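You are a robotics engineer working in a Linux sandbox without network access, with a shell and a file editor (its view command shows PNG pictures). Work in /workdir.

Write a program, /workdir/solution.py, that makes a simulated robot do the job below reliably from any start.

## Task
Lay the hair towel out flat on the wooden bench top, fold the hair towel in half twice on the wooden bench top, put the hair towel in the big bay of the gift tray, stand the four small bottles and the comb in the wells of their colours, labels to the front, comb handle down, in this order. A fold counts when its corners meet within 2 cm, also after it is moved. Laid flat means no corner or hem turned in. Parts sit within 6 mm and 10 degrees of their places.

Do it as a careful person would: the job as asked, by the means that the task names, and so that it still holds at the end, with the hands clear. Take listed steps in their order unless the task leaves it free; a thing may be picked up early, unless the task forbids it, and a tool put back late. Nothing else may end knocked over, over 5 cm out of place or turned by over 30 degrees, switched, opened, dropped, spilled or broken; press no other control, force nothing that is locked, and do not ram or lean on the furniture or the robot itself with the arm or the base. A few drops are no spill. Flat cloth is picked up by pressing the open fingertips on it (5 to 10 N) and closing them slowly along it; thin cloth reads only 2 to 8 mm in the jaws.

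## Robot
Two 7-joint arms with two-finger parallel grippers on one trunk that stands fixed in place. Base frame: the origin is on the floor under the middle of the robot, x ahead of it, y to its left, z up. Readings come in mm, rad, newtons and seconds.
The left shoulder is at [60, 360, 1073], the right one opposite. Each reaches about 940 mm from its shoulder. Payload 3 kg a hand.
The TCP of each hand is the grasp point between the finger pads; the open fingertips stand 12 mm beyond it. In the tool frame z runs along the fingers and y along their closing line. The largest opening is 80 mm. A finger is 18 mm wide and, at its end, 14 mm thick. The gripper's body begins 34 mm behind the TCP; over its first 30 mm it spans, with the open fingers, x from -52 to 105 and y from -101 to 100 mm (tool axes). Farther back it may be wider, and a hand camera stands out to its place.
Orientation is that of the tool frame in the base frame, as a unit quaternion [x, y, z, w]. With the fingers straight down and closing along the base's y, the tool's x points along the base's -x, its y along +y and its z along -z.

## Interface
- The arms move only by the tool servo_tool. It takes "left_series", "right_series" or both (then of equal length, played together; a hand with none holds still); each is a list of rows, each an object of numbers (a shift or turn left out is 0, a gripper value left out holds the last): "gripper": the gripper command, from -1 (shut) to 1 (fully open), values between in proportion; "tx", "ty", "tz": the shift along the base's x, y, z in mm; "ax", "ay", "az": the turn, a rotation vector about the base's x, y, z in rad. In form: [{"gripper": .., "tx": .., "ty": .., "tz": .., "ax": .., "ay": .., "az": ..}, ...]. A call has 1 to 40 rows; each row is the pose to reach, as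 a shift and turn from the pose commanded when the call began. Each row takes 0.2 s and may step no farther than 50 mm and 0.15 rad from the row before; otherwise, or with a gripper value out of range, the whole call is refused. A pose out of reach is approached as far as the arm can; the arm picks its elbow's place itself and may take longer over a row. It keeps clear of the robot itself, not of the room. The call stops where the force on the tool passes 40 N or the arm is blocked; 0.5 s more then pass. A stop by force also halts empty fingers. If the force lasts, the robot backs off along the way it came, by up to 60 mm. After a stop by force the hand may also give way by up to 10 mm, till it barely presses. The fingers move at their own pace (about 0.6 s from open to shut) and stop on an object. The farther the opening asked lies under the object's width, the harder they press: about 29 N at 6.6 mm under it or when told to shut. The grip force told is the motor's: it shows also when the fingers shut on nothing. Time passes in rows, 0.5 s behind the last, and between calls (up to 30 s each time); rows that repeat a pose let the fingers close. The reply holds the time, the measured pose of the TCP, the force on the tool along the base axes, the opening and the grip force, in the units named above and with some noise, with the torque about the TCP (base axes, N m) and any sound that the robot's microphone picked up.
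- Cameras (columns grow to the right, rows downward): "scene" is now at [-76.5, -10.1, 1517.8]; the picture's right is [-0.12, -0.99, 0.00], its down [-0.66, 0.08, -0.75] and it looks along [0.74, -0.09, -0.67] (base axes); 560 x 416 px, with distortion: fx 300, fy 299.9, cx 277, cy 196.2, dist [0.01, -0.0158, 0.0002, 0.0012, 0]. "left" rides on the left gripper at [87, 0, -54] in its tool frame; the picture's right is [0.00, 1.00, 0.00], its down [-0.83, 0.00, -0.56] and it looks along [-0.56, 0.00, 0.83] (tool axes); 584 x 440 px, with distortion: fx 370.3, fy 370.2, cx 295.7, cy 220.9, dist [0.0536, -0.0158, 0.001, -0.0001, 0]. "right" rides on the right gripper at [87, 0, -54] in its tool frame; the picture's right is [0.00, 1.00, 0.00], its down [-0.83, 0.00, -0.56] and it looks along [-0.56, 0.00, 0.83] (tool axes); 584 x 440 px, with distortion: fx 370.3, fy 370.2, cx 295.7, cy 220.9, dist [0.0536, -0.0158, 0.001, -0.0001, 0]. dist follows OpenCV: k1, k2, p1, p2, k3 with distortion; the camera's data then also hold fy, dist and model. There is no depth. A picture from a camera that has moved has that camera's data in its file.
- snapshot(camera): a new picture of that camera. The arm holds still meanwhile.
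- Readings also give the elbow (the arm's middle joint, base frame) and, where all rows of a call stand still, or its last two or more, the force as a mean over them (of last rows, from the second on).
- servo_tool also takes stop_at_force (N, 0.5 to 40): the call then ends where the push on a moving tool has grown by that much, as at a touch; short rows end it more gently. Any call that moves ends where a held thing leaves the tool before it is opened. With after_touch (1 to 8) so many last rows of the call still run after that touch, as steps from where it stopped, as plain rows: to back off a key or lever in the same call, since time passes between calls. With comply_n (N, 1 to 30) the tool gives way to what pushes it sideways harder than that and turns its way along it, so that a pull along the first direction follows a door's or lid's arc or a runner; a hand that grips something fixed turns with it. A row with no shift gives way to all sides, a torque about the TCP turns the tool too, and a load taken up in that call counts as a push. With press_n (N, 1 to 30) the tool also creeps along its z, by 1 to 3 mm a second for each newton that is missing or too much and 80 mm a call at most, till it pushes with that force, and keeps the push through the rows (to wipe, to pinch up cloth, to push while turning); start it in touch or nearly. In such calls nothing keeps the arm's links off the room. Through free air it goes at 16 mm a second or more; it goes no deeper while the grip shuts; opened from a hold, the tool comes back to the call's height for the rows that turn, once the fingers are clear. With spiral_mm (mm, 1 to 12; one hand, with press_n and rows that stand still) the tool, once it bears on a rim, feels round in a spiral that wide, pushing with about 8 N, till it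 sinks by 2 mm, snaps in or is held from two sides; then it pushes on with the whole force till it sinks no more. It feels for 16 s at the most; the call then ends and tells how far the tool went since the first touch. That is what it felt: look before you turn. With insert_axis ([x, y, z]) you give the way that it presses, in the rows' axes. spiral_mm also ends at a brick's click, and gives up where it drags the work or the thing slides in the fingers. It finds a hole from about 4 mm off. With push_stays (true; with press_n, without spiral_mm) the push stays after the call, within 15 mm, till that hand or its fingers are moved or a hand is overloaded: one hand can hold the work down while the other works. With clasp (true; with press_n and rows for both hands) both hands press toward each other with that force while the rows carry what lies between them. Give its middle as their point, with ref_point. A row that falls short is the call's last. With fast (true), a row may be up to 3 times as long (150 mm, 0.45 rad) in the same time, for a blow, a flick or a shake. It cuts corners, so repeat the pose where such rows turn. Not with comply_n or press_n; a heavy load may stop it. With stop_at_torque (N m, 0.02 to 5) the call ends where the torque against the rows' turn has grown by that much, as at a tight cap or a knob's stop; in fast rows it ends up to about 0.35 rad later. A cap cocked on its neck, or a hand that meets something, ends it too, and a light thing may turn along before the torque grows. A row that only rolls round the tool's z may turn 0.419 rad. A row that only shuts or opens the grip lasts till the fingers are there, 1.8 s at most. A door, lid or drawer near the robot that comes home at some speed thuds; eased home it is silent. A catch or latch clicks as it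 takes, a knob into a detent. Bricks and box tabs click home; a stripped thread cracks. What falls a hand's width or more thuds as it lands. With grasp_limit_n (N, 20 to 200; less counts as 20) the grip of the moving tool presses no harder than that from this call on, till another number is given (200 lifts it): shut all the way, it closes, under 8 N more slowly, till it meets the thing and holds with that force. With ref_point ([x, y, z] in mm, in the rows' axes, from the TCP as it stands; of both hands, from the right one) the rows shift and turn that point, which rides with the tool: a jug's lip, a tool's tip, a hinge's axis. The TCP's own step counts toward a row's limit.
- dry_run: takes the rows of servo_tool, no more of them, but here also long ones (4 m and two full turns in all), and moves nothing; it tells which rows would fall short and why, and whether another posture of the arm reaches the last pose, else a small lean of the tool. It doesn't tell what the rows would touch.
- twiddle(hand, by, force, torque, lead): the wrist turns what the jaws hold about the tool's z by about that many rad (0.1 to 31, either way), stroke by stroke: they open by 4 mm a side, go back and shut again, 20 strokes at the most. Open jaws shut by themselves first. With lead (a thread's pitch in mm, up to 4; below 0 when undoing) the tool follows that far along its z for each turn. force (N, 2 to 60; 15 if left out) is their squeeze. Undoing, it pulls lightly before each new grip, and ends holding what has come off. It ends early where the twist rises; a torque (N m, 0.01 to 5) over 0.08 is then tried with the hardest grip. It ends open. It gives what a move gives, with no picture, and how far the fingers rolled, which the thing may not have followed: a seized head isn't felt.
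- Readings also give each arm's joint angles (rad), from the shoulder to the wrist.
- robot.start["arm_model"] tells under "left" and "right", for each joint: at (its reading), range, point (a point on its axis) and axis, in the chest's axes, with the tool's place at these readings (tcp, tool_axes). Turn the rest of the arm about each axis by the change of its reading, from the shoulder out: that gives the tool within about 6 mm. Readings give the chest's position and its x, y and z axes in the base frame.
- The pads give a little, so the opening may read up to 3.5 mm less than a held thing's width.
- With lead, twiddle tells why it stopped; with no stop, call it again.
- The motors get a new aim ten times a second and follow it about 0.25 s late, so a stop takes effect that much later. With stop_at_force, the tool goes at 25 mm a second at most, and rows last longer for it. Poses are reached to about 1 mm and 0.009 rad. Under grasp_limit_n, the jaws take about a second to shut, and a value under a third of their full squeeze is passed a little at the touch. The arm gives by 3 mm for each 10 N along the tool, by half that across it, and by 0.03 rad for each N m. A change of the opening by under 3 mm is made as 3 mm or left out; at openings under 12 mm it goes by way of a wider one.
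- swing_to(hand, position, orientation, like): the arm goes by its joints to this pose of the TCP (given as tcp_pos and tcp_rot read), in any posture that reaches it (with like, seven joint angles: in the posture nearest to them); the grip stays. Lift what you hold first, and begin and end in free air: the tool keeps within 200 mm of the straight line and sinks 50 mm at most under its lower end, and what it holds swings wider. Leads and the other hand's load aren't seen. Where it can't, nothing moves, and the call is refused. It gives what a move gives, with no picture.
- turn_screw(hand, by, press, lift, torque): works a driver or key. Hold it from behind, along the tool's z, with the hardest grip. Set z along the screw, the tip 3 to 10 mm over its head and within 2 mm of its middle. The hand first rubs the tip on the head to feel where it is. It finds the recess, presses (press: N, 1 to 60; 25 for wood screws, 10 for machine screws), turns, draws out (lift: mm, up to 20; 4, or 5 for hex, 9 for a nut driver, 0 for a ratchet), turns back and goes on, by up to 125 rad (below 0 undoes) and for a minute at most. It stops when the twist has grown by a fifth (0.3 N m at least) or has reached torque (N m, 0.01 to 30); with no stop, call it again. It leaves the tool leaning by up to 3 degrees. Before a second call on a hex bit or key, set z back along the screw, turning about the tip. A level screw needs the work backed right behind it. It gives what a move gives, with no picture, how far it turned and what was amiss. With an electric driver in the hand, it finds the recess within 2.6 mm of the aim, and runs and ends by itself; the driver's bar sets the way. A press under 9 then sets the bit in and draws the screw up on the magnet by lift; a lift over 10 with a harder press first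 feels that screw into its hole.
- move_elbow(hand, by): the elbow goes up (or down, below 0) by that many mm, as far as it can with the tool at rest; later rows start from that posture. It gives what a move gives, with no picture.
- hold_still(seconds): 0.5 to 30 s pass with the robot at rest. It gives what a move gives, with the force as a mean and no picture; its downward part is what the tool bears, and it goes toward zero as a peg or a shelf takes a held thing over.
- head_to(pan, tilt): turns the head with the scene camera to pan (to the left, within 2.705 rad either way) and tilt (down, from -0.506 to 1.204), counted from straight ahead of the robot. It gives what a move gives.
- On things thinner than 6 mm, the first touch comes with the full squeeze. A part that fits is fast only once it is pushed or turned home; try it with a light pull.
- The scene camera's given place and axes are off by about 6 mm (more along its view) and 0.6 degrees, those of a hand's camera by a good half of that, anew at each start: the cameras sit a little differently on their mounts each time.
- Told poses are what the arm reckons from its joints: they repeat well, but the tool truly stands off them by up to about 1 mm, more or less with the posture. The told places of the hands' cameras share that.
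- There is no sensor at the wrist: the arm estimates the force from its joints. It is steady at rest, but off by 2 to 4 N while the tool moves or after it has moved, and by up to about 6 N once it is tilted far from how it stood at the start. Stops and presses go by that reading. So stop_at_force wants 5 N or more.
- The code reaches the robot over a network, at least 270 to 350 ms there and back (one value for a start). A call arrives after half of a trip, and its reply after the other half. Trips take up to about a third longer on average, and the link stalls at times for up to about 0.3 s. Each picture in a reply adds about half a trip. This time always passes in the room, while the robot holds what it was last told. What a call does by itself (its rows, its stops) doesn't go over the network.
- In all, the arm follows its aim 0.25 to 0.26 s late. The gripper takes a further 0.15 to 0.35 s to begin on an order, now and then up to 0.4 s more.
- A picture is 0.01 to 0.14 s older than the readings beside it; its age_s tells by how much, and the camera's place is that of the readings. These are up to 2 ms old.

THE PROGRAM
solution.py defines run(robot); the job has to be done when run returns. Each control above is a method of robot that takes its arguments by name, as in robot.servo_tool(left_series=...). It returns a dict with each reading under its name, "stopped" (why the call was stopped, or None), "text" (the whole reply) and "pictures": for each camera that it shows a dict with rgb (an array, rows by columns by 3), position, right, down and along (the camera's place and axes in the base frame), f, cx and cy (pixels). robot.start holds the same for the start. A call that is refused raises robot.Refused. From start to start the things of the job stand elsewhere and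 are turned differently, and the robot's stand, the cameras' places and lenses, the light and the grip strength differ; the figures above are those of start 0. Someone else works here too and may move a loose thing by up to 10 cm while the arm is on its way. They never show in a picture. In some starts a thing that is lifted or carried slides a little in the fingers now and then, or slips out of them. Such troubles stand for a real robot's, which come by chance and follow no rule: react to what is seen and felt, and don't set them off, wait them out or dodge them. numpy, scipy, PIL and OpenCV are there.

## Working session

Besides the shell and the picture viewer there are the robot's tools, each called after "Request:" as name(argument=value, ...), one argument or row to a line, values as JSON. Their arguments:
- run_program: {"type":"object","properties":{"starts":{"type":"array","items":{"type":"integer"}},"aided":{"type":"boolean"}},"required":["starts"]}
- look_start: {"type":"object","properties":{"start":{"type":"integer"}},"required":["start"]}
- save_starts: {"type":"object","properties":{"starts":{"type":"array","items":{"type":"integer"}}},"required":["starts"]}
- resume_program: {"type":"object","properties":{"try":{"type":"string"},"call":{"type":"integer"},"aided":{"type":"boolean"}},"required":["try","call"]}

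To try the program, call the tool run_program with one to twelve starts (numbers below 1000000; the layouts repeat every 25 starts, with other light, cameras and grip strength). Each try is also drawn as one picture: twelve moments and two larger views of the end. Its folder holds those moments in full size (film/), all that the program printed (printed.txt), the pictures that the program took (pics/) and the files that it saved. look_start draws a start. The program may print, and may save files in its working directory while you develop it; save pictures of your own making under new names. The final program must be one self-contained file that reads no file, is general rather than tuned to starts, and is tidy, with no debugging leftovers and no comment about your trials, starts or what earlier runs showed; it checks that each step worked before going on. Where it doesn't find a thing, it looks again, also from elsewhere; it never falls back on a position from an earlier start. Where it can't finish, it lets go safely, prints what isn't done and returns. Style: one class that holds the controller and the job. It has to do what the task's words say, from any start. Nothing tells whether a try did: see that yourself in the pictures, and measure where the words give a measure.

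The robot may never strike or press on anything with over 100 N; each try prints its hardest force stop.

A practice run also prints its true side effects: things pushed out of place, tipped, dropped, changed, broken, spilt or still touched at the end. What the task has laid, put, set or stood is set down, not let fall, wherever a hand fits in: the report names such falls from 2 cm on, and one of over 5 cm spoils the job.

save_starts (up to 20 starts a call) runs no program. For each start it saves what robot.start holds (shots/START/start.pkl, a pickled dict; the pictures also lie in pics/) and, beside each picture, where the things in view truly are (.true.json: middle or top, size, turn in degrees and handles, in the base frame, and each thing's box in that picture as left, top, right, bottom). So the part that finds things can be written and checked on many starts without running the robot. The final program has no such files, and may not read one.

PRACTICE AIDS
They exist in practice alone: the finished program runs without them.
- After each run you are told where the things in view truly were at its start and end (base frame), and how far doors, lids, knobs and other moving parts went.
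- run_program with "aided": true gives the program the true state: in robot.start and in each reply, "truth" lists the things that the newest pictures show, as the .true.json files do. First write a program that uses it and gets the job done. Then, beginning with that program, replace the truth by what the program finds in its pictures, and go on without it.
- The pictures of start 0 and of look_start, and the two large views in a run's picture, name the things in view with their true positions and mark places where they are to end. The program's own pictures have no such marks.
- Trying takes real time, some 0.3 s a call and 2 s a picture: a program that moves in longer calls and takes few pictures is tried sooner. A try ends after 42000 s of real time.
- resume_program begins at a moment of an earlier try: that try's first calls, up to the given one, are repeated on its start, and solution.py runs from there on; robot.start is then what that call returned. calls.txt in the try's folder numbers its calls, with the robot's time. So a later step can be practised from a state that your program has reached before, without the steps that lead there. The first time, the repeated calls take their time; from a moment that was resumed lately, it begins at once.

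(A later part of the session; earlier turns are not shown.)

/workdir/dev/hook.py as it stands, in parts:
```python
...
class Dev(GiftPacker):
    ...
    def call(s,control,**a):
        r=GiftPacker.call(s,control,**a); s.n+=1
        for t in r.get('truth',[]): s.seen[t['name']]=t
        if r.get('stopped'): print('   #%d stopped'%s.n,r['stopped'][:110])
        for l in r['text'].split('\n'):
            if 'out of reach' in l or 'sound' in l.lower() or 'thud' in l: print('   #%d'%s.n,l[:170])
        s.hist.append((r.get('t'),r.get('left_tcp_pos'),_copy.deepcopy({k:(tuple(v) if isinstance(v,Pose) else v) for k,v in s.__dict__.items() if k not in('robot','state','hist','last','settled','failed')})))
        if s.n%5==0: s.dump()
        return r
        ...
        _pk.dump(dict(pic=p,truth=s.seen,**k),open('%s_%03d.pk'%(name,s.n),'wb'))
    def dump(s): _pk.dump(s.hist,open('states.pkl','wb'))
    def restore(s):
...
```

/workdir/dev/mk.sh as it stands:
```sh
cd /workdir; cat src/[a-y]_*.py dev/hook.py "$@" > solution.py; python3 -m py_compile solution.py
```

```bash
cd /workdir && sed -i "s/'last','settled','failed')/'last','settled','failed','todo','rng','armed')/" dev/hook.py && sed -i "s/    def dump(s): _pk.dump(s.hist,open('states.pkl','wb'))/    def dump(s):\n        try: _pk.dump(s.hist,open('states.pkl','wb'))\n        except Exception as e: print('nodump',e)/" dev/hook.py && sh dev/mk.sh dev/b6.py && cat src/a_head.py
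```

```text
"""Fold a hair towel into a gift tray and stand four bottles and a comb in the tray's wells.

Lengths are in mm and angles in degrees, in the robot's base frame. A tool orientation is a
yaw about the vertical and a tilt: the horizontal direction in which the fingers lean, scaled
by the angle of the lean.
"""
from collections import namedtuple
from functools import lru_cache
from itertools import combinations, permutations, product

import cv2
import numpy as np
from scipy.ndimage import black_tophat, gaussian_filter, gaussian_filter1d, map_coordinates, maximum_filter, maximum_filter1d
from scipy.optimize import least_squares
from scipy.spatial.transform import Rotation

# Robot
HANDS = ('left', 'right')
SIDE = {'left': 1, 'right': -1}
SHOULDER = {'left': np.array([60., 360., 1073.]), 'right': np.array([60., -360., 1073.])}
MID_YAW = {'left': -60., 'right': 60.}      # middle of the wrist's range of turn
FINGERS_DOWN = np.diag([-1., 1., -1.])
CAMERA_AT = np.array([87., 0., -54.])       # hand camera in the tool frame
CAMERA_ALONG = np.array([-0.5615, 0., 0.8275])
UPRIGHT = np.zeros(2)
# Boxes round one half (y > 0) of the gripper, in the tool frame; a finger's y counts from its pad.
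FINGER = np.array([[(-9, 0, -8), (9, 14, 12)], [(-11, 0, -34), (11, 26, -8)]], float)
PALM = np.array([[(-25, 0, -100), (25, 101, -34)], [(-52, 0, -100), (0, 23, -34)], [(66, 0, -75), (105, 18, -41)],
                 [(0, 0, -100), (90, 12, -58)], [(-55, 0, -260), (55, 95, -100)]], float)

# Bench and towel
BENCH = 780.                                # height of the top
FRONT = 525.                                # x of its front edge
WOOD = (0.04, -0.15)                        # its colour, as colours() gives it in neutral light
LONG, SHORT = 418., 290.
INSET = 35.                                 # a corner is pinched this far from its tip
HEM_INSET = 30.                             # a hem is pinched this far from its ends
STAGGER = 9.                                # the first fold is set off by this; the second takes it up
OVERHANG = 38.                              # of the folded towel over the bench's edge, to be gripped there
# Letting go of a folded edge, row by row: the gap, how far the hand has gone on, and how far up.
HEM_RELEASE = [(gap, gap / 2 - 2, 0) for gap in (16, 16, 24, 32, 40, 48, 56, 60, 60, 60, 60)] + [(60, 28, 30)]
END_RELEASE = [(16, 4, 0)] * 4 + [(80, on, 0) for on in (16, 28, 36, 36, 36, 36)] + [(80, 36, 30)]

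Aim = namedtuple('Aim', 'at yaw tilt gap', defaults=(None, None, None))
Corner = namedtuple('Corner', 'tip into angle flaw')
Box = namedtuple('Box', 'middle along length width')
Pinch = namedtuple('Pinch', 'aim cloth drift')
Pose = namedtuple('Pose', 'at axes')
Band = namedtuple('Band', 'low high depth width colour offset', defaults=(0.,))
Well = namedtuple('Well', 'y depth width squareness colour')
Item = namedtuple('Item', 'name squareness bands label holds well shown', defaults=((-1, 999),))
Grips = namedtuple('Grips', 'at axes width cost')
Transfer = namedtuple('Transfer', 'cost item grip width goal')

# The tray's frame: origin on the bench under its middle, x towards the wells.
TRAY = np.array([335., 210., 36.])
BAY = np.array([-37.5, 0., 4.])               # middle of the floor of the big bay
WELL_X, WELL_RIM = 128.8, 28.
BOARD = 8.                                  # thickness of the board on which the comb is kept

# An item's frame: origin in the middle of its foot, z along it, x out of its label or flat side.
SHAMPOO = Item('shampoo', 2.65, (Band(0, 88.3, 23, 37, 'green'), Band(88.3, 105, 22.6, 36.6, 'tan')), 'tan',
               (78, 86, 96), Well(75.9, 28, 42, 2.8, 'green'))
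CONDITIONER = Item('conditioner', 2.65, (Band(0, 88.3, 23, 37, 'orange'), Band(88.3, 105, 22.6, 36.6, 'teal')), 'teal',
                   (78, 86, 96), Well(26.9, 28, 42, 2.8, 'orange'))
OIL = Item('hair oil', 2., (Band(0, 27, 28, 28, 'glass'), Band(27, 53, 28, 28, 'white'),
                            Band(53, 62, 28, 28, 'amber'), Band(68, 83, 18, 18, 'black')), None,
           (55, 79), Well(-17.1, 32.5, 32.5, 2., 'glass'))
SERUM = Item('serum', 2., (Band(0, 27.5, 20, 20, 'purple'), Band(27.5, 52.5, 20, 20, 'white'),
                           Band(52.5, 73.5, 20, 20, 'purple'), Band(73.5, 91, 18, 18, 'black')), None,
             (64, 85), Well(-51.9, 24, 24, 2., 'purple'))
COMB = Item('comb', 12., (Band(0, 51, 6, 18, 'teal'), Band(55, 133, 3.2, 16.6, 'teal', 7.3), Band(51, 135, 6, 8, 'teal', -5)),
            None, (112, 124), Well(-86.1, 22, 9.5, 12., 'teal'))
ITEMS = (SERUM, OIL, SHAMPOO, CONDITIONER, COMB)
CLEAR = 925.                                # nothing that the job handles stands taller than this
FOUND = 0.2                                 # a fit of less merit is doubtful
SURE = 0.4                                  # a fit of this merit needs no rival
TRAY_SUPPORT = 0.42                         # the least share of the tray's edges that a fit must find
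STOP_COST = 35.                             # of putting an item down on the way, in degrees of awkwardness
PRINT_SPAN = 104.                           # the round labels bear their print twice, each this wide

# Ranges of the three values of colours(), the brightness counted from that of the wood.
PALETTE = {'green': ((-9, -0.3), (-9, -0.35), (-9, 9)), 'orange': ((0.42, 9), (-9, -0.3), (-9, 9)),
           'teal': ((-9, -0.36), (-0.08, 9), (-9, 9)), 'purple': ((-0.06, 0.13), (0.16, 9), (-1.3, 9)),
           'white': ((-0.04, 0.04), (-0.06, 0.1), (-0.5, 9)), 'black': ((-0.1, 0.1), (-0.15, 0.15), (-9, -1.35)),
           'amber': ((0.17, 0.42), (-1.2, -0.42), (-1.5, -0.4)), 'glass': ((0.05, 0.42), (-1.2, -0.2), (-1.5, -0.4)),
           'tan': ((0.09, 0.16), (-0.5, -0.26), (-1., 9)), 'card': ((0.15, 0.3), (-0.6, -0.22), (-9, 9))}


# ---------------------------------------------------------------- geometry

def vec(*values):
    return np.array(values, float)


def norm(v):
    return float(np.linalg.norm(v))


def unit(v):
    return np.asarray(v, float) / norm(v)


def heading(v):
    return float(np.degrees(np.arctan2(v[1], v[0])))


def direction(angle):
    return vec(np.cos(np.radians(angle)), np.sin(np.radians(angle)))


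def right_of(v):
    return vec(v[1], -v[0])


def wrap(angle, middle=0., period=360.):
    return (angle - middle + period / 2) % period - period / 2 + middle


def cross(a, b):
    return a[..., 0] * b[..., 1] - a[..., 1] * b[..., 0]


def turn(axis, angle):
    return Rotation.from_rotvec(unit(axis) * np.radians(angle)).as_matrix()


def tool_axes(yaw, tilt):
    lean = Rotation.from_rotvec(np.radians([tilt[1], -tilt[0], 0.])).as_matrix()
    return lean @ turn((0, 0, 1), yaw) @ FINGERS_DOWN


def yaw_and_tilt(hand, axes):
    """The inverse of tool_axes, for one orientation or a stack of them."""
    fingers = axes[..., 2]
    level = np.maximum(np.linalg.norm(fingers[..., :2], axis=-1, keepdims=True), 1e-9)
    yaw = np.degrees(np.arctan2(-axes[..., 1, 0] - axes[..., 0, 1], axes[..., 1, 1] - axes[..., 0, 0]))
    return wrap(yaw, MID_YAW[hand]), fingers[..., :2] / level * np.degrees(np.arctan2(level, -fingers[..., 2:]))


def stretch(hand, at, axes):
    """How far the wrist behind a tool pose is from the shoulder, as a share of the arm's length."""
    wrist = at - 207. * axes[..., 2] - SHOULDER[hand]
    depth = (wrist * axes[..., 2]).sum(-1)
    return np.hypot(np.sqrt((wrist ** 2).sum(-1) - depth ** 2) - 88., depth) / 719.


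def in_reach(hand, at, axes):
    return stretch(hand, at, axes) < 0.974


def least_tilt(hand, at, yaw, along=None, most=45):
    """The smallest lean (away from the shoulder, or along a line) that reaches; None if none does."""
    outward = unit((at - SHOULDER[hand])[:2])
    if along is not None:
        outward = along * np.sign(along @ outward)
    for angle in range(most + 1):
        if in_reach(hand, at, tool_axes(yaw, angle * outward)):
            return angle * outward
    return None


# ---------------------------------------------------------------- pictures

def project(picture, points):
    """Pixel coordinates of points in space."""
    axes = np.array([picture['right'], picture['down'], picture['along']])
    local = (np.asarray(points, float) - picture['position']) @ axes.T
    depth = np.maximum(local[..., 2], 1e-3)
    x, y = local[..., 0] / depth, local[..., 1] / depth
    k1, k2, p1, p2, k3 = picture['dist']
    r2 = np.minimum(x * x + y * y, 2.5)
    radial = 1 + r2 * (k1 + r2 * (k2 + r2 * k3))
    u = x * radial + 2 * p1 * x * y + p2 * (r2 + 2 * x * x)
    v = y * radial + p1 * (r2 + 2 * y * y) + 2 * p2 * x * y
    return np.stack([picture['f'] * u + picture['cx'], picture['fy'] * v + picture['cy']], -1)


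def at_height(xy, z):
    xy = np.asarray(xy, float)
    return np.concatenate([xy, np.full(xy.shape[:-1] + (1,), z)], -1)


def sample(picture, image, points, outside=0.):
    """Values of a one-channel image where the points in space appear."""
    uv = project(picture, points)
    return map_coordinates(image, [uv[..., 1], uv[..., 0]], order=1, cval=outside)


def colours(picture, blur=0.8):
    """Log ratios of red and of blue to green, which shadows leave alone, and log brightness."""
    log = np.log(cv2.GaussianBlur(picture['rgb'].astype(np.float32), (0, 0), blur) + 3)
    cast = picture.get('cast', (0., 0.))
    return log[..., 0] - log[..., 1] - cast[0], log[..., 2] - log[..., 1] - cast[1], log[..., 1]


def colour_cast(picture, right, left):
    """A camera's tint, from a stretch of the bench between two values of y that is mostly bare."""
    grid = at_height(np.mgrid[FRONT + 15:900:6, right:left:6].reshape(2, -1).T, BENCH)
    red, blue = (sample(picture, tint, grid, np.nan) for tint in colours({**picture, 'cast': (0., 0.)}, 2.)[:2])
    low, high = np.nanpercentile(red + blue, (10, 35))
    wood = (red + blue >= low) & (red + blue <= high)
    return np.median(red[wood]) - WOOD[0], np.median(blue[wood]) - WOOD[1]


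def pinkness(picture):
    red, blue, _ = colours(picture)
    return np.minimum.reduce([red + 0.65 * blue - 0.15, red - 0.11, blue + 0.12, 0.75 * red + 0.14 - blue])


def towel_outline(picture, low, high, z=BENCH + 3):
    """Outline of the largest pink patch in a window of the bench: anticlockwise, a point per mm."""
    grid = np.stack(np.meshgrid(np.arange(low[0], high[0]), np.arange(low[1], high[1]), indexing='ij'), -1)
    mask = (sample(picture, pinkness(picture), at_height(grid, z), -1.) > 0).astype(np.uint8)
    mask = cv2.morphologyEx(mask, cv2.MORPH_CLOSE, np.ones((3, 3), np.uint8))
    contours = cv2.findContours(mask, cv2.RETR_EXTERNAL, cv2.CHAIN_APPROX_NONE)[0]
    if not contours or max(map(cv2.contourArea, contours)) < 1200:
        return None
    ring = gaussian_filter1d(max(contours, key=cv2.contourArea)[:, 0, ::-1] + np.asarray(low, float), 1., 0, mode='wrap')
    ring = np.vstack([ring, ring[:1]])
    run = np.r_[0, np.cumsum(np.linalg.norm(np.diff(ring, axis=0), axis=1))]
    ring = np.stack([np.interp(np.arange(run[-1]), run, ring[:, k]) for k in (0, 1)], 1)
    if area(ring) < 0:
        ring = ring[::-1]
    # Seen at a slant, the thickness of the cloth widens its outline.
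    along = np.roll(ring, -4, 0) - np.roll(ring, 4, 0)
    inward = np.stack([-along[:, 1], along[:, 0]], 1) / np.maximum(np.linalg.norm(along, axis=1), 1e-6)[:, None]
    slant = np.abs(((ring - picture['position'][:2]) * inward).sum(1)) / (picture['position'][2] - z)
    return ring + inward * np.minimum(2.5 * slant, 4.)[:, None]


def area(ring):
    return float(cross(ring, np.roll(ring, -1, 0)).sum() / 2)


def towel_corners(picture, ring):
    """The points of an outline; the lower its flaw, the more a point is like a free, flat corner."""
    before, after = ring - np.roll(ring, 14, 0), np.roll(ring, -14, 0) - ring
    bend = np.degrees(np.arctan2(cross(before, after), (before * after).sum(1)))
    brightness = colours(picture, 1.3)[2]
    patch = np.array([(s, t) for s in range(7, 48, 3) for t in range(7, 48, 3) if s + t < 62], float)
    found = []
    for i in np.flatnonzero((bend > 40) & (bend == maximum_filter1d(bend, 25, mode='wrap'))):
        middles, sides, crooked = [], [], 0.
        for sense in (-1, 1):
            edge = ring[(i + sense * np.arange(6, 42)) % len(ring)]
            middle = edge.mean(0)
            side = np.linalg.svd(edge - middle, full_matrices=False)[2][0]
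            middles.append(middle)
            sides.append(side * np.sign(side @ (middle - ring[i])))
            crooked = max(crooked, np.abs(cross(edge - middle, side)).max())
        angle = np.degrees(np.arccos(np.clip(sides[0] @ sides[1], -1, 1)))
        if angle > 140:
            continue
        into = unit(sides[0] + sides[1])
        near = ring[(i + np.arange(-12, 13)) % len(ring)]
        tip = near[np.argmin(near @ into)]
        blunt = 12.
        if angle > 60:
            meet = middles[0] + sides[0] * cross(middles[1] - middles[0], sides[1]) / cross(sides[0], sides[1])
            blunt = norm(meet - tip)
            tip = meet if blunt < 8 else tip
        rough = sample(picture, brightness, at_height(tip + patch @ np.array(sides), BENCH + 5)).std()
        flaw = ((angle - 88) / 12) ** 2 + (crooked / 2.5) ** 2 + (blunt / 4) ** 2 + (rough / 0.06) ** 2
        found.append(Corner(tip, into, angle, flaw))
    return sorted(found, key=lambda corner: corner.flaw)


def hem_clarity(picture, start, end):
    """How plainly an edge of the cloth, on the bench or on other cloth, runs from start to end."""
    brightness = colours(picture, 0.7)[2]
    along = unit(end - start)
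    strip = (np.linspace(start, end, 100)[14:66, None]
             + np.arange(-30, 31)[None, :, None] * vec(-along[1], along[0]))
    shade = gaussian_filter1d(sample(picture, brightness, at_height(strip, BENCH + 7)), 1.5, 0)
    pink = sample(picture, pinkness(picture), at_height(strip, BENCH + 7), -1.) > 0
    line = np.minimum(shade[:, :-16], shade[:, 16:]) - shade[:, 8:-8]
    clarity = np.where(pink[:, :-16] != pink[:, 16:], 0.2, line * pink[:, 8:-8]).max(1)
    return float(np.percentile(clarity, 15))


def bare_hem(ring, right, left):
    """Whether the outline runs from one corner to the other as a single, gently bent long hem."""
    first, last = (np.argmin(np.linalg.norm(ring - corner.tip, axis=1)) for corner in (left, right))
    edge = np.roll(ring, -first, 0)[:(last - first) % len(ring) + 1:20]
    if abs(((last - first) % len(ring)) - LONG) > 25:
        return False
    steps = np.diff(edge[1:], axis=0)
    return np.abs(cross(steps[:-1], steps[1:])).max() < 0.3 * 20 ** 2


def box_round(ring, along):
    """The rectangle round an outline whose length runs in a given direction."""
    axes = np.array([along, right_of(along)])
    low, high = (ring @ axes.T).min(0), (ring @ axes.T).max(0)
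    return Box((low + high) / 2 @ axes, along, *(high - low))


def fold_error(picture, ring, packet, z):
    """About how far apart the corners of the twice folded towel lie; infinite if a flap lies across it."""
    inward = np.array([packet.along, -right_of(packet.along)])
    corner = packet.middle - vec(packet.length, packet.width) / 2 @ inward
    grid = corner + np.moveaxis(np.mgrid[0:packet.length:0.5, 0:packet.width:0.5], 0, -1) @ inward
    shade = sample(picture, colours(picture, 0.6)[2], at_height(grid, z))
    if (np.linalg.norm(np.gradient(gaussian_filter(shade, 2.)), axis=0)[100:-30, 44:-44] > 0.02).sum() > 100:
        return np.inf
    # The top layer's hem is the last dark line from the open end, next to the corners.
    strip = gaussian_filter(shade[:130, 24:56], (1., 4.))
    line = np.minimum(strip[:-16], strip[16:]) - strip[8:-8]
    hems = [4 + np.flatnonzero(dark > 0.4 * max(dark.max(), 0.08)).max(initial=0) / 2 for dark in line.T]
    outline = (ring - corner) @ inward.T
    hem = np.median(hems)
    top = vec(hem, outline[np.abs(outline[:, 0] - hem - 4) < 2, 1].min())
    return norm(top - outline[np.argmin(outline @ (1, 0.4))]) - 1


def point_towards(ring, away, near=None):
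    """Where an outline reaches farthest in a direction, as a corner to pinch."""
    reach = ring @ away
    if near is not None:
        reach = np.where(np.linalg.norm(ring - near, axis=1) < 45, reach, -np.inf)
    i = int(np.argmax(reach))
    around = ring[(i + np.arange(-30, 31)) % len(ring)]
    i += int(np.flatnonzero(around @ away > ring[i] @ away - 8).mean()) - 30
    tip, before, after = ring[np.array([i, i - 60, i + 60]) % len(ring)]
    angle = abs(wrap(heading(before - tip) - heading(after - tip)))
    into = unit(unit(before - tip) + unit(after - tip)) if angle < 140 else -away
    return Corner(tip, into, angle, np.inf)


def mount_error(picture, tcp, axes, gap):
    """Shift (along its own axes) and roll of a hand camera that put the finger pads where they show."""
    log = np.log(cv2.GaussianBlur(picture['rgb'].astype(np.float32).sum(2), (0, 0), 0.7) + 30)
    across, down = cv2.Sobel(log, -1, 1, 0) / 8, cv2.Sobel(log, -1, 0, 1) / 8
    marks, seen = [], []
    for side in (-1, 1):
        pad = tcp + np.array([[9, side * (gap / 2 + 5), 12], [-8, side * gap / 2, 9]]) @ axes.T
        (u_end, v_end), (u_face, v_face) = np.round(project(picture, pad))
        end = cv2.getRectSubPix(cv2.blur(np.clip(-down, -.3, .3), (27, 1)), (101, 101), (u_end, v_end))
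        face = cv2.getRectSubPix(cv2.blur(np.clip(-side * across, -.3, .3), (1, 17)), (101, 101), (u_face, v_face))
        fit = (np.minimum(end, face) + 0.3 * (end + face))[4:-4, 4:-4]
        row, column = np.add(np.unravel_index(np.argmax(fit), fit.shape), 4)
        if min(end[row, column], face[row, column]) < 0.035:
            return None
        steps = np.arange(-3, 4)
        marks.append(pad)
        seen += [v_end + row - 50 + np.average(steps, weights=np.maximum(end[row + steps, column], 0) ** 2),
                 u_face + column - 50 + np.average(steps, weights=np.maximum(face[row, column + steps], 0) ** 2)]

    def misfit(error):
        pixels = project(remounted(picture, np.insert(error, 3, (0., 0.))), np.array(marks))
        return np.stack([pixels[:, 0, 1], pixels[:, 1, 0]], 1).ravel() - seen

    error = least_squares(misfit, np.zeros(4)).x
    return np.insert(error, 3, (0., 0.)) if norm(error[:3]) < 16 and abs(error[3]) < 1.5 else None


def remounted(picture, error):
    """A picture whose camera is shifted along its own axes and turned about them."""
    axes = np.array([picture['right'], picture['down'], picture['along']])
    right, down, along = Rotation.from_rotvec(np.radians(error[3:]) @ axes).apply(axes)
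    return {**picture, 'position': picture['position'] + error[:3] @ axes, 'right': right, 'down': down, 'along': along}
```

```bash
cd /workdir && cat src/b_see.py
```

```text
# ---------------------------------------------------------------- finding rigid things

def standing(at, yaw):
    return Pose(np.asarray(at, float), turn((0, 0, 1), yaw))


def upright(pose):
    return bool(pose.axes[2, 2] > 0.7)


def placed(pose, points):
    return pose.at + points @ pose.axes.T


def nudged(pose, change):
    """A pose shifted along, and turned about, its own axes."""
    return Pose(placed(pose, change[:3]), pose.axes @ Rotation.from_rotvec(np.radians(change[3:6])).as_matrix())


def oval(depth, width, squareness):
    angles = np.linspace(0, 2 * np.pi, 72, endpoint=False)
    circle = np.stack([np.cos(angles), np.sin(angles)], 1)
    return np.sign(circle) * np.abs(circle) ** (2 / squareness) * (depth / 2, width / 2)


def dashes(ring, step):
    """Short strokes, as pairs of points, spread evenly round a closed line."""
    ring = np.vstack([ring, ring[:1]])
    run = np.r_[0, np.cumsum(np.linalg.norm(np.diff(ring, axis=0), axis=1))]
    at = np.arange(step / 2, run[-1] - 0.2, step)[:, None] + (0, 0.2)
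    return np.stack([np.interp(at, run, ring[:, k]) for k in (0, 1)], -1)


def tray_edges():
    """Strokes along the inner and the outer edge of the tray's rim and of each well's."""
    corners = np.array([(1, 1), (-1, 1), (-1, -1), (1, -1)])
    edges = [at_height(dashes(corners * (TRAY[:2] / 2 - wall), 6.), TRAY[2]) for wall in (0, 4)]
    for well in (item.well for item in ITEMS):
        edges += [at_height(dashes(oval(well.depth + wall, well.width + wall, well.squareness), 4.) + (WELL_X, well.y),
                            WELL_RIM) for wall in (0, 4.6)]
    return np.vstack(edges)


def item_edges(item, eye):
    """Strokes along those edges of an item that show from an eye, all in the item's frame."""
    edges = []
    for band in item.bands:
        ring = dashes(oval(band.depth, band.width, item.squareness) + (0, band.offset), 1.)
        facing = cross(ring[:, 1] - ring[:, 0], ring[:, 0] - eye[:2]) > 0
        heights = np.arange(band.low + 2, band.high - 1, 3.)[:, None, None] + vec(0, 0.2)[:, None]
        edges += [at_height(ring[i, 0], 0.) + heights * (0, 0, 1) for i in np.flatnonzero(facing != np.roll(facing, 1))]
        edges.append(at_height(ring[facing][1::3], band.low))
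        if band.high > item.bands[-1].high - 3:
            edges.append(at_height(ring[facing | (eye[2] > band.high)][1::3], band.high))
    edges = np.vstack(edges)
    return edges[(edges[:, 0, 2] > item.shown[0]) & (edges[:, 0, 2] < item.shown[1])]


def sunk(item):
    """An item as it shows in a well or a holder."""
    return item._replace(shown=(26, 999))


def in_view(picture, pixels):
    """Which pixels lie inside a hand camera's picture and clear of its open fingers."""
    height, width = picture['rgb'].shape[:2]
    inside = ((pixels > 3) & (pixels < (width - 4, height - 4))).all(-1)
    return inside & ~((pixels[..., 1] > 0.75 * height) & (np.abs(pixels[..., 0] - picture['cx']) > 0.17 * width))


def edge_fit(views, pixels_of, doubt, reach):
    """Finds the small change that brings strokes onto the edges in pictures.

    Views are pairs of a picture and its strokes, pixels_of(change, picture, strokes) tells where these
    appear, doubt is the likely size of each part of the change, and edges are sought within reach pixels.
    Returns the change and the share of the strokes that came to lie on an edge.
    """
    offsets = np.arange(-reach, reach + 0.1, 0.5)
    change, slopes, strengths = np.zeros(len(doubt)), [], []
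    for picture, strokes in views:
        pixels = pixels_of(change, picture, strokes)
        normals = (pixels[:, 1] - pixels[:, 0])[:, ::-1] * (1, -1)
        normals /= np.linalg.norm(normals, axis=1)[:, None] + 1e-9
        shown = in_view(picture, pixels[:, 0])
        slopes.append(np.stack([((pixels_of(step, picture, strokes) - pixels)[:, 0] * normals).sum(1) * 20
                                for step in np.diag(doubt) / 20], 1)[shown])
        at = (pixels[:, :1] + offsets[:, None] * normals[:, None]).astype(np.float32)
        across = cv2.remap(cv2.GaussianBlur(picture['rgb'].astype(np.float32), (0, 0), 0.6), at, None,
                           cv2.INTER_CUBIC, borderMode=cv2.BORDER_REPLICATE)[shown]
        strengths.append((np.gradient(across, 0.5, axis=1) ** 2).sum(2) / (across.mean((1, 2))[:, None] + 20) ** 2)
    slopes, strengths = np.vstack(slopes), np.vstack(strengths)
    if not len(slopes):
        return change, 0.
    for spread in np.r_[np.geomspace(reach / 2, 1, 12), np.ones(10)]:
        weights = strengths * np.exp(-((offsets - (slopes @ change)[:, None]) / spread) ** 2 / 2) + 1e-9
        trust = weights.sum(1) / (weights.sum(1) + 0.02 * spread)
        nearest = weights @ offsets / weights.sum(1)
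        change = np.linalg.solve(slopes.T @ (slopes * trust[:, None]) + np.eye(len(doubt)), slopes.T @ (trust * nearest))
    return change * doubt, float(np.mean(trust * (np.abs(nearest - slopes @ change) < 0.7)))


def fit_item(item, pose, pictures, doubt, reaches=(7., 3.)):
    """An item's pose made exact, and how well the pictures bear it out."""
    for reach in reaches:
        views = [(picture, item_edges(item, (picture['position'] - pose.at) @ pose.axes)) for picture in pictures]
        change, support = edge_fit(views, lambda c, picture, strokes: project(picture, placed(nudged(pose, c), strokes)),
                                   np.asarray(doubt, float), reach)
        pose = nudged(pose, change)
    return pose, support


def fit_tray(tray, pictures, mount_doubt=np.zeros(6), reaches=(10., 5., 3.)):
    """The tray's pose made exact, what was wrong with the camera's mount, and how well that is borne out."""
    error = np.zeros(6)
    for reach in reaches:
        change, support = edge_fit(
            [(picture, tray_edges()) for picture in pictures],
            lambda c, picture, strokes: project(remounted(picture, error + c[6:]), placed(nudged(tray, c), strokes)),
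            np.r_[8, 8, 0, 0, 0, 2, mount_doubt], reach)
        tray, error = nudged(tray, change), error + change[6:]
    return tray, error, support


def colour_map(picture, colour):
    """How much each pixel of a picture has a colour of the palette, from 0 to 1."""
    if colour not in picture:
        red, blue, bright = colours(picture)
        wood = (np.abs(red - WOOD[0]) < 0.05) & (np.abs(blue - WOOD[1]) < 0.06)
        bright = bright - np.median(bright[wood] if wood.mean() > 0.05 else bright)
        for name, ranges in PALETTE.items():
            excess = [np.maximum(low - value, value - high) / slack
                      for value, (low, high), slack in zip((red, blue, bright), ranges, (0.08, 0.08, 0.25))]
            picture[name] = np.clip(1 - np.max(excess, 0), 0, 1)
    return picture[colour]


def likeness(picture, colour, points):
    return sample(picture, colour_map(picture, colour), points)


def agreement(item, pose, pictures):
    """The share of an item's surface in view that has the colour it should have in this pose."""
    right = shown = 0.
    for band in item.bands:
        ring = dashes(oval(band.depth, band.width, item.squareness) + (0, band.offset), 4.)
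        heights = np.arange(band.low + 3, band.high - 2, 4.)[:, None, None]
        points = at_height(ring[:, 0], 0.) + heights * (0, 0, 1)
        normals = at_height((ring[:, 1] - ring[:, 0])[:, ::-1] * (5, -5), 0.) @ pose.axes.T
        on_label = (points[..., 0] > 0) & (np.abs(points[..., 1]) < 13) & (np.abs(points[..., 2] - 53) < 26)
        bare = (points[..., 2] > item.shown[0]) & (points[..., 2] < item.shown[1])
        points = placed(pose, points)
        for picture in pictures:
            sight = picture['position'] - points
            facing = (sight * normals).sum(-1) / np.linalg.norm(sight, axis=-1)
            weights = np.maximum(facing - 0.15, 0) * bare * in_view(picture, project(picture, points))
            like = np.where(on_label, likeness(picture, item.label or band.colour, points), likeness(picture, band.colour, points))
            right, shown = right + (weights * like).sum(), shown + weights.sum()
    return right / (shown + 3)


def overspill(item, pose, pictures):
    """The share of the ground just round an item's outline that has the item's own colour."""
    holder = (Band(0, item.shown[0], item.well.width + 8, item.well.depth + 8, None),) * (item.shown[0] > 0)
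    spilt = around = 0.
    for picture in pictures:
        covered = np.zeros(picture['rgb'].shape[:2], np.uint8)
        for band in item.bands + holder:
            ring = oval(band.depth, band.width, item.squareness) + (0, band.offset)
            pixels = project(picture, placed(pose, np.vstack([at_height(ring, band.low), at_height(ring, band.high)])))
            cv2.fillConvexPoly(covered, cv2.convexHull(np.int32(np.clip(pixels, -2000, 2000) * 8)), 1, shift=3)
        rim = cv2.dilate(covered, np.ones((11, 11))) > cv2.dilate(covered, np.ones((3, 3)))
        spilt, around = spilt + colour_map(picture, item.well.colour)[rim].sum(), around + rim.sum()
    return spilt / (around + 1)


def print_angle(item, pose, pictures):
    """How far round a round bottle's axis the middle of its print lies from the pose's x, and how surely."""
    angles = np.arange(0., 360., 2.)
    normals = at_height(direction(angles).T, 0.)
    label = item.bands[1]
    heights = np.arange(label.low + 1, label.high - 0.5, 0.5)[:, None, None]
    points = placed(pose, normals * label.width / 2 + heights * (0, 0, 1))
    votes = np.zeros(len(angles))
    for picture in pictures:
        sight = picture['position'] - points[0]
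        facing = (sight * (normals @ pose.axes.T)).sum(-1) / np.linalg.norm(sight, axis=-1)
        strokes = black_tophat(sample(picture, colours(picture, 0.5)[2], points), (11, 11), mode='nearest')
        ink = maximum_filter1d(strokes[6:-6].max(0), 3, mode='wrap')
        weights = (np.clip(3 * facing - 0.6, 0, 1) * in_view(picture, project(picture, points)).all(0)
                   * (likeness(picture, 'white', points).mean(0) > 0.25))
        if weights.any():
            votes += weights * np.clip(1.5 * (ink / max(np.percentile(ink[weights > 0], 85) / 3, 0.06) - 1), -1, 1)
    middles = np.arange(-90., 90.)
    fits = np.clip((PRINT_SPAN / 2 - np.abs(wrap(angles - middles[:, None], 0., 180.))) / 8, -1, 1) @ votes
    best = middles[np.argmax(fits)]
    apart = wrap(middles - best, 0., 180.)
    return best + np.average(apart, weights=np.exp((fits - fits.max()) / 2)) - 0.7, fits.max() - fits[np.abs(apart) > 15].max()


def glimpses(item, pictures, feet, along, count):
    """Of many places of an item's foot, each with a direction of its axis, a few where its colours show."""
    scores = np.zeros(len(feet))
    for picture in pictures:
        outward = picture['position'] - feet
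        outward -= along * (outward * along).sum(1)[:, None]
        outward /= np.linalg.norm(outward, axis=1)[:, None]
        score = 1.
        for band in item.bands:
            low = max(band.low, item.shown[0])
            heights = np.linspace(low + 4, band.high - 4, int((band.high - low) / 18) + 2)
            points = feet + band.depth / 2 * outward + heights[:, None, None] * along
            like = likeness(picture, band.colour, points)
            if item.label and band.low == 0:
                like[2:-1] = np.maximum(like[2:-1], likeness(picture, item.label, points[2:-1]))
            score = score * (0.1 + like.mean(0) ** 2)
        scores += score ** (1 / len(item.bands))
    found = []
    for _ in range(count):
        best = int(np.argmax(scores))
        found.append((feet[best], along[best]))
        scores[(np.linalg.norm(feet - feet[best], axis=1) < 14) & (along @ along[best] > 0.8)] = 0
    return found


def best_fit(item, poses, pictures, doubt):
    """Fits an item from several first guesses; returns the most convincing pose and its merit."""
    fits = []
    for pose, support in (fit_item(item, pose, pictures, doubt) for pose in poses):
        # The comb is of one colour, so only its outline tells a right pose from one that lies within it.
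        flaw = overspill(item, pose, pictures) if item.name == COMB.name else 0.
        fits.append((pose, agreement(item, pose, pictures) * support / (1 + 10 * flaw)))
    return max(fits, key=lambda fit: fit[1])


def lookalikes(item, pose):
    """The poses, standing or lying freely, that are hard to tell from a given one without a close look."""
    if item.squareness == 2:
        return [pose]
    if upright(pose):
        return [nudged(pose, vec(0, 0, 0, 0, 0, spin)) for spin in range(0, 360, 30)]
    poses = [nudged(pose, vec(0, 0, 0, 0, 0, heading(pose.axes[2]) + spin)) for spin in range(0, 360, 90)]
    return poses + [nudged(each, vec(0, 0, item.bands[-1].high, 0, 180, 0)) for each in poses if item is COMB]


def search_item(item, pictures, low, high, levels=(10, 28)):
    """The pose in which an item, standing or else lying, best explains pictures of a part of the bench."""
    def guesses(item, heights, directions, spins, count):
        grid = np.mgrid[low[0]:high[0]:4, low[1]:high[1]:4].reshape(2, -1).T
        feet = np.vstack([at_height(grid, BENCH + height) for height in heights for _ in directions])
        along = np.repeat(directions * len(heights), len(grid), 0)
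        for foot, axis in glimpses(item, pictures, feet, along, count):
            tipped = Rotation.from_rotvec(np.cross((0, 0, 1), axis) * np.pi / 2).as_matrix()
            for spin in range(0, 360, spins) if item.squareness > 2 else [0]:
                yield Pose(foot, tipped @ turn((0, 0, 1), heading(axis) + spin))

    if item is COMB:
        found = best_fit(sunk(item), guesses(sunk(item), (BOARD,), [(0., 0., 1.)], 45, 10), pictures, (4, 4, 0, 0, 0, 15))
    else:
        found = best_fit(item, guesses(item, (BOARD / 2,), [(0., 0., 1.)], 45, 3), pictures, (4, 4, 4, 0, 0, 15 * (item.squareness > 2)))
    if found[1] < SURE:
        level = [vec(*direction(angle), 0) for angle in range(0, 360, 12)]
        lying = best_fit(item, guesses(item, levels, level, 90, 4), pictures, (5, 5, 5, 4, 4, 4 * (item.squareness > 2)))
        found = max(found, lying, key=lambda fit: fit[1])
    return found


def search_tray(picture):
    """The tray's rough pose: the rectangle on the bench that is card along its walls, with none round it."""
    corners = np.array([(1, 1), (-1, 1), (-1, -1), (1, -1)])
    inner, outer = (dashes(corners * (TRAY[:2] / 2 + margin), 16.)[:, 0] for margin in (-6, 10))
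    middles = at_height(np.mgrid[620:860:4, -560:120:4].reshape(2, -1).T, BENCH)[:, None]
    found = []
    for yaw in range(-24, 25, 3):
        axes = turn((0, 0, 1), yaw)
        walls = likeness(picture, 'card', middles + at_height(inner, TRAY[2] - 6) @ axes.T).mean(1)
        around = np.min([likeness(picture, 'card', middles + at_height(outer, z) @ axes.T) for z in (0., TRAY[2])], 0).mean(1)
        found.append((standing(middles[np.argmax(walls - around), 0], yaw), np.max(walls - around)))
    return max(found, key=lambda fit: fit[1])
```

```bash
cd /workdir && cat src/b_z_plan.py src/c_ctrl.py
```

```text
# ---------------------------------------------------------------- planning the right hand's grips

def hull(item, pose):
    """Points all over an item."""
    return placed(pose, np.vstack([
        at_height(dashes(oval(band.depth, band.width, item.squareness) + (0, band.offset), 8.)[:, 0], height)
        for band in item.bands for height in np.linspace(band.low, band.high, int((band.high - band.low) / 14) + 2)]))


def seats(item, tray):
    """The poses in which an item stands rightly in its well."""
    yaws = (90., -90.) if item is COMB else (180.,) if item.label else (180., 0.)
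    return [nudged(tray, vec(WELL_X, item.well.y, BAY[2], 0, 0, yaw)) for yaw in yaws]


def clearance(at, axes, points, gap=None):
    """For each tool pose, the distance of the nearest point from the palm or, given their gap, the fingers too."""
    local = (points - at[:, None]) @ axes
    local[..., 1] = np.abs(local[..., 1])
    parts = [(local, box) for box in PALM]
    if gap is not None:
        parts += [(local - np.reshape(gap, (-1, 1, 1)) * (0, 0.5, 0), box) for box in FINGER]
    return np.sqrt(np.min([(np.maximum(np.maximum(low - p, p - high), 0) ** 2).sum(-1).min(1) for p, (low, high) in parts], 0))


def lowest(at, axes, boxes, spread=0.):
    """For each tool pose, the height of the lowest corner of boxes that are set `spread` farther out."""
    up = axes[:, 2, None]
    ends = np.minimum(boxes[:, 0] * up, boxes[:, 1] * up)
    return at[:, 2] + (ends[..., 0] + ends[..., 2] - np.abs(up[..., 1]) * (boxes[:, 1, 1] + np.reshape(spread, (-1, 1)))).min(1)


def grips(item, pose):
    """The ways to hold an item that rests in a pose, in its own frame, with what speaks against each."""
    lying = not upright(pose)
    found = []
    for rank, hold in enumerate(item.holds + (45,) * lying):
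        bands = [band for band in item.bands if band.low < hold < band.high]
        thickest = max(bands, key=lambda band: band.depth)
        sides = [band.offset + side * band.width / 2 for band in bands for side in (-1, 1)]
        for side in range(0, 360, 15 if item.squareness == 2 else 90):
            edgewise = item.squareness > 2 and side % 180 != 0
            for pitch in np.r_[-52.5:53:7.5, (-90., -60., 60., 90.) * lying]:
                found.append((vec(0, (max(sides) + min(sides)) / 2 if edgewise else thickest.offset, hold),
                              turn((0, 0, 1), side - 90) @ turn((0, 1, 0), pitch) @ FINGERS_DOWN,
                              np.ptp(sides) if edgewise else thickest.depth,
                              3 * rank ** 2 + edgewise * (30 if item is COMB else 5) + abs(pitch) / 6))
    at, axes, width, cost = map(np.array, zip(*found))
    if lying:
        buried = hull(item, pose)[:, 2].min() + 2 - lowest(placed(pose, at), pose.axes @ axes, FINGER, width / 2 + 7)
        at = at + np.maximum(buried, 0)[:, None] * pose.axes[2]
        slope = np.abs(axes[:, :, 1] @ pose.axes[2])
        cost = np.where(slope < 0.5, cost + np.maximum(buried, 0) + 40 * slope, np.inf)
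    usable = (clearance(at, axes, hull(item, standing((0, 0, 0), 0))) > 3) & np.isfinite(cost)
    return Grips(at[usable], axes[usable], width[usable], cost[usable])


def strain(ways, pose, floor):
    """How awkward each grip on an item in a pose is for the arm; infinite where it is not to be done."""
    at, axes = placed(pose, ways.at), pose.axes @ ways.axes
    yaw, tilt = yaw_and_tilt('right', axes)
    lean = np.linalg.norm(tilt, axis=1)
    outward = (pose.at - SHOULDER['right'])[:2]
    twist = np.abs(yaw - heading(outward) - 45) + lean / 3
    reach = np.maximum(stretch('right', at, axes), stretch('right', at + (0, 0, 35), axes))
    cramped = np.maximum(tilt @ unit(outward) - 25, 0) * (norm(outward) < 620)
    cost = np.maximum(twist - 120, 0) / 4 + np.maximum(reach - 0.96, 0) * 400 + cramped / 2 + np.maximum(lean / 12, lean - 50)
    fine = (lean < 62) & (twist < 152) & (yaw > -115) & (reach < 0.992) & (lowest(at, axes, PALM) > floor)
    return np.where(fine, cost, np.inf)


def crowding(ways, pose, points):
    """How much points are in the way of each grip on an item in a pose."""
    points = points[np.linalg.norm(points - pose.at, axis=1) < 300]
    if not len(points):
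        return np.zeros(len(ways.at))
    room = clearance(placed(pose, ways.at), pose.axes @ ways.axes, points, ways.width + 14)
    return np.where(room > 2, np.maximum(12 - room, 0) ** 2 / 4, np.inf)


def stopovers(item, pose, tray, points):
    """Poses on the free bench left of the tray in which an item may be put down to be gripped anew."""
    spot = max((placed(tray, vec(x, 215, 0)) for x in (-40, -110, 30)),
               key=lambda at: min(90., np.linalg.norm(points - at, axis=1).min()))
    stood = [] if item is COMB else [standing(spot, yaw) for yaw in range(60, 241, 30)]
    if upright(pose):
        return stood
    spin = heading(pose.axes[2])
    spin = 90 * round(spin / 90) if item.squareness > 2 else spin
    level = turn((0, 1, 0), 90) @ turn((0, 0, 1), 180 - spin)
    height = -hull(item, Pose(np.zeros(3), level))[:, 2].min()
    return stood + [Pose(spot + vec(*(-45 * direction(angle)), height), turn((0, 0, 1), angle) @ level) for angle in (150, 180)]


def plan_transfers(loose, settled, tray):
    """The moves to choose from for the item that had best go next, best first.

    loose gives the poses of the items that are yet to go to their wells; the settled ones are there.
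    Where no grip serves both places, the item makes a stop on the way.
    """
    if not loose:
        return []
    now = {item: hull(item, pose) for item, pose in loose.items()}
    then = {item: hull(item, seats(item, tray)[0]) for item in loose}
    fixed = np.vstack([placed(tray, tray_edges()[::2, 0])] + [hull(item, seats(item, tray)[0]) for item in settled])

    def pricing(item, ways, poses, floor, others):
        """A function that tells the cost of each grip in each pose, given which other items are near."""
        alone = np.array([strain(ways, pose, floor) + crowding(ways, pose, fixed) for pose in poses])
        beside = {other: np.array([crowding(ways, pose, points) for pose in poses])
                  for other, points in others.items() if other is not item}
        return lambda near: alone + sum(cost for other, cost in beside.items() if other in near)

    def choices(item):
        ways, anew = grips(item, loose[item]), grips(item, seats(item, tray)[0])
        stops = stopovers(item, loose[item], tray, np.vstack(list(now.values())))
        picking = pricing(item, ways, [loose[item]], now[item][:, 2].min() + 8, now)
        placing, replacing = (pricing(item, each, seats(item, tray), BENCH + 48, then) for each in (ways, anew))
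        stopping = [(strain(ways, stop, BENCH + 10) + STOP_COST, strain(anew, stop, BENCH + 10) if upright(stop) else 99.)
                    for stop in stops]

        @lru_cache(None)
        def costs(done):
            onward = anew.cost + replacing(done).min(0)
            return (ways.cost + picking(set(loose) - done)
                    + np.vstack([placing(done)] + [down + (up + onward).min() for down, up in stopping]))
        return ways, seats(item, tray) + stops, costs

    options = {item: choices(item) for item in loose}

    def total(order):
        return (sum(min(options[item][2](frozenset(order[:k])).min(initial=np.inf), 2000. - k) for k, item in enumerate(order))
                + 1000 * (COMB in order[:-1]))

    order = min(permutations(loose), key=total)
    item = next((item for item in order if np.isfinite(options[item][2](frozenset())).any()), order[0])
    ways, goals, costs = options[item]
    table = costs(frozenset())
    ranked = zip(*np.unravel_index(np.argsort(table, axis=None)[:80], table.shape))
    return [Transfer(table[k, i], item, Pose(ways.at[i], ways.axes[i]), ways.width[i], goals[k])
            for k, i in ranked if np.isfinite(table[k, i])]


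def drawn_in(aim):
    """An aim of the right hand, brought as much nearer to the shoulder as the reach needs."""
    places = aim.at + np.arange(0, 150, 5)[:, None] * vec(*unit((SHOULDER['right'] - aim.at)[:2]), 0)
    reached = stretch('right', places, tool_axes(aim.yaw, aim.tilt)) < 0.985
    return aim._replace(at=places[np.argmax(reached) if reached.any() else -1])


def way_down(aim, height):
    """Aims that lead from a height down to an aim: straight down where the reach allows, else from the front."""
    heights = np.linspace(max(height, aim.at[2]), aim.at[2], 5)[:-1]
    return [drawn_in(aim._replace(at=vec(*aim.at[:2], z))) for z in heights] + [aim]


def low_way(start, end, load, gap, obstacles):
    """Aims that lead from above one aim to above another, as low as the obstacles allow and off the bench's edge.

    The load is given by points in the tool frame, the obstacles by points in space.
    """
    def cells(points):
        return tuple(np.clip((points[:, :2] - (300, -1200)) / 4, 0, (199, 499)).astype(int).T)

    tops = np.full((200, 500), BENCH + 50)
    np.maximum.at(tops, cells(obstacles), obstacles[:, 2])
    tops = maximum_filter(tops, 9) + 12
    half = np.vstack([np.stack(np.meshgrid(*(np.linspace(low, high, int((high - low) / 20) + 2) for low, high in box.T)), -1).reshape(-1, 3)
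                      for box in (*PALM, *(FINGER + (0, gap / 2, 0)))])
    body = np.vstack([load, half, half * (1, -1, 1)])

    def lifted(aim):
        for _ in range(2):
            points = aim.at + body @ tool_axes(aim.yaw, aim.tilt).T
            aim = drawn_in(aim._replace(at=aim.at + (0, 0, max(0., (tops[cells(points)] - points[:, 2]).max()))))
        return aim

    def way_by(corner):
        corners = np.array([start.at, corner, end.at])
        run = np.r_[0, np.cumsum(np.linalg.norm(np.diff(corners, axis=0), axis=1))] + (0, 0.1, 0.2)
        count = int(max(run[-1] / 28, np.hypot(end.yaw - start.yaw, norm(end.tilt - start.tilt)) / 6.5)) + 2
        way = [lifted(Aim(vec(*(np.interp(part * run[-1], run, values) for values in corners.T[:2]), BENCH),
                          start.yaw + part * (end.yaw - start.yaw), start.tilt + part * (end.tilt - start.tilt)))
               for part in np.linspace(0, 1, count)]
        heights = maximum_filter1d([aim.at[2] for aim in way], 3)
        heights = np.minimum(np.maximum.accumulate(heights), np.maximum.accumulate(heights[::-1])[::-1])
        way = [drawn_in(aim._replace(at=vec(*aim.at[:2], z))) for aim, z in zip(way, heights)]
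        return way, run[-1] * np.mean([(aim.at[2] - BENCH) * (1 + 6 * np.exp((FRONT - aim.at[0]) / 80)) for aim in way])

    corners = [(start.at + end.at) / 2] + [start.at + vec(*(110 * direction(angle)), 0) for angle in (-40, 0, 40)]
    return min(map(way_by, corners), key=lambda found: found[1])[0]


class Setback(Exception):
    """A step did not go as planned; the caller looks again and starts it anew."""


class GiftPacker:
    """Drives the two arms and does the job."""

    def __init__(self, robot):
        self.robot = robot
        self.state = dict(robot.start)
        self.mount = {hand: np.zeros(6) for hand in HANDS}
        self.cast = {}
        self.cloth = {}         # hand -> direction of the cloth that it holds, counted from its yaw
        self.tray = None
        self.settled = set()    # the items that stand rightly in their wells
        self.failed = {item: [] for item in ITEMS}      # the grips with which an item did not get there

    # ------------------------------------------------------------ controller

    def call(self, control, **arguments):
        try:
            reply = getattr(self.robot, control)(**arguments)
        except self.robot.Refused as refusal:
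            raise Setback(f'{control} was refused: {refusal}')
        self.state.update(reply)
        return reply

    def tcp(self, hand):
        return np.array(self.state[f'{hand}_tcp_pos'], float)

    def axes(self, hand):
        return Rotation.from_quat(self.state[f'{hand}_tcp_rot']).as_matrix()

    def yaw(self, hand):
        return yaw_and_tilt(hand, self.axes(hand))[0]

    def tilt(self, hand):
        return yaw_and_tilt(hand, self.axes(hand))[1]

    def gap(self, hand):
        return self.state[f'{hand}_width']

    def move(self, ways, step=45., swing=8., rest=0, **options):
        """Takes each hand of `ways` through its aims, together, by `step` mm and `swing` degrees a row.

        An aim without yaw or gap keeps it; one without tilt leans only as far as the reach needs.
        Returns why the motion was cut short, or None.
        """
        ways = {hand: [way] if isinstance(way, Aim) else way for hand, way in ways.items()}
        last = {hand: np.r_[self.tcp(hand), self.yaw(hand), self.tilt(hand)] for hand in ways}
        rows = []
        for aims in zip(*ways.values()):
            goals, count = {}, 1
            for hand, aim in zip(ways, aims):
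                yaw = last[hand][3] if aim.yaw is None else aim.yaw
                tilt = least_tilt(hand, aim.at, yaw) if aim.tilt is None else aim.tilt
                if tilt is None:
                    raise Setback(f'the {hand} hand cannot reach {np.round(aim.at)}')
                goals[hand] = np.r_[aim.at, yaw, tilt]
                change = goals[hand] - last[hand]
                turning = np.hypot(change[3], norm(change[4:])) * (1 + norm(tilt) / 200)
                count = max(count, int(np.ceil(max(norm(change[:3]) / step, turning / swing))))
            for k in range(1, count + 1):
                rows.append({hand: (last[hand] + (goals[hand] - last[hand]) * k / count, aim.gap)
                             for hand, aim in zip(ways, aims)})
            last = goals
        return self.play(rows + rows[-1:] * rest, **options)

    def play(self, rows, **options):
        """Sends rows of absolute poses, in as many calls as they need."""
        base = {hand: (self.tcp(hand), self.axes(hand)) for hand in rows[0]}
        while rows:
            series = {hand: [] for hand in base}
            for row in rows[:40]:
                poses = {hand: (pose[:3], tool_axes(pose[3], pose[4:])) for hand, (pose, _) in row.items()}
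                turns = {hand: Rotation.from_matrix(poses[hand][1] @ base[hand][1].T).as_rotvec() for hand in row}
                if max(map(norm, turns.values())) > 2.8:
                    break
                for hand, (_, gap) in row.items():
                    values = np.r_[poses[hand][0] - base[hand][0], turns[hand]]
                    entry = dict(zip(('tx', 'ty', 'tz', 'ax', 'ay', 'az'), values.tolist()))
                    series[hand].append(entry if gap is None else {**entry, 'gripper': gap / 40. - 1})
                reached, rows = poses, rows[1:]
            base = reached
            stopped = self.call('servo_tool', **{f'{hand}_series': s for hand, s in series.items()}, **options)['stopped']
            if stopped:
                return stopped
        short = [hand for hand in base if norm(self.tcp(hand) - base[hand][0]) > 15]
        return f'the {short[0]} hand fell short of {np.round(base[short[0]][0])}' if short else None

    def go(self, ways, **options):
        """Like move, where nothing should get in the way."""
        stopped = self.move(ways, **options)
        if stopped:
            raise Setback(stopped)

    def shifted(self, hand, shift, gap=None):
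        return Aim(self.tcp(hand) + shift, None, None if shift[2] > 20 else self.tilt(hand), gap)

    def picture(self, camera):
        picture = self.call('snapshot', camera=camera)['pictures'][camera]
        picture = {key: np.asarray(value) for key, value in picture.items()}
        picture['cast'] = self.cast.get(camera, (0., 0.))
        return remounted(picture, self.mount[camera]) if camera in HANDS else picture

    @staticmethod
    def viewpoint(target, distance, yaw, dip=0.):
        """The aim from which the hand camera looks at a target; a dip of 34 looks straight down."""
        tilt = -dip * direction(yaw)
        axes = tool_axes(yaw, tilt)
        return Aim(target - axes @ (CAMERA_ALONG * distance + CAMERA_AT), yaw, tilt, 80.)

    @staticmethod
    def parking(hand):
        return Aim(vec(400., SIDE[hand] * 520., 1120.), 0., UPRIGHT, 80.)

    def park(self, *hands):
        hands = [hand for hand in hands if norm(self.tcp(hand) - self.parking(hand).at) > 10]
        if hands:
            self.go({hand: [Aim(vec(*self.tcp(hand)[:2], max(self.tcp(hand)[2], 1000.)), gap=80.), self.parking(hand)]
                     for hand in hands})

    def calibrate(self, hand):
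        """Finds how the hand camera sits and tints, with its fingers and the bare wood in view."""
        for x, y, z in ((600., 130., 960.), (650., 180., 930.), (560., 100., 930.)):
            y = self.lane + (y if hand == 'right' else 560. - y)
            self.go({hand: Aim(vec(x, y, z), 0., UPRIGHT, 80.)}, rest=1)
            picture = self.picture(hand)
            error = mount_error(picture, self.tcp(hand), self.axes(hand), self.gap(hand))
            if error is not None:
                self.mount[hand] = error
                self.cast[hand] = colour_cast(picture, self.lane + 35, self.lane + 560)
                return
        print(f'The {hand} camera could not be checked against its fingers; using it as told.')

    def look_at(self, target, distance, yaw, dip):
        """A picture of a target by the right hand, which leans, turns and stays back as far as its reach needs."""
        outward = (target - SHOULDER['right'])[:2]
        aims = (self.viewpoint(target - vec(*(back * unit(outward)), 0), distance, yaw + part * (heading(outward) - yaw), less)
                for back in range(0, 500, 40) for part in (0., 0.25, 0.5, 0.75, 1.) for less in np.arange(dip, -21., -5.))
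        aim = next((aim for aim in aims if in_reach('right', aim.at, tool_axes(aim.yaw, aim.tilt))), None)
        if aim is None:
            raise Setback(f'the hand camera cannot be brought to see {np.round(target)}')
        self.go({'right': aim}, rest=2)
        return self.picture('right')

    # ------------------------------------------------------------ the tray

    def glance_at_tray(self):
        """Finds the tray roughly, with the head camera."""
        self.park(*HANDS)
        for pan in (-0.25, 0.1, -0.6):
            self.call('head_to', pan=pan, tilt=0.75)
            picture = self.picture('scene')
            tray, score = search_tray({**picture, 'cast': colour_cast(picture, -700., 500.)})
            if score > 0.45:
                self.tray = tray
                return
        raise Setback('the tray is not to be seen')

    def measure_tray(self):
        """Finds the tray exactly, and with it how the right hand's camera sits."""
        for _ in range(3):
            pictures = [self.look_at(placed(self.tray, vec(25, 0, 20)), 430., 0., 10.)]
            rough, score = search_tray(pictures[0])
            if score > 0.45:
                pictures += [self.look_at(placed(rough, vec(x, 0, 22)), *view)
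                             for x, view in ((55, (330., 90., 0.)), (95, (300., -50., 0.)), (120, (230., 0., 10.)))]
                tray, error, support = fit_tray(rough, pictures, vec(1, 1.2, 2, 0.4, 0.4, 0.3), (14., 7., 3.))
                print('  traysupport', _f(support))
                if support > TRAY_SUPPORT:
                    self.tray, self.mount['right'] = tray, self.mount['right'] + error
                    return
            self.glance_at_tray()
        raise Setback('the tray cannot be made out')

    @property
    def lane(self):
        """y where the free part of the bench begins, left of the tray."""
        return max(placed(self.tray, TRAY / 2 * (end, 1, 0))[1] for end in (-1, 1))
```

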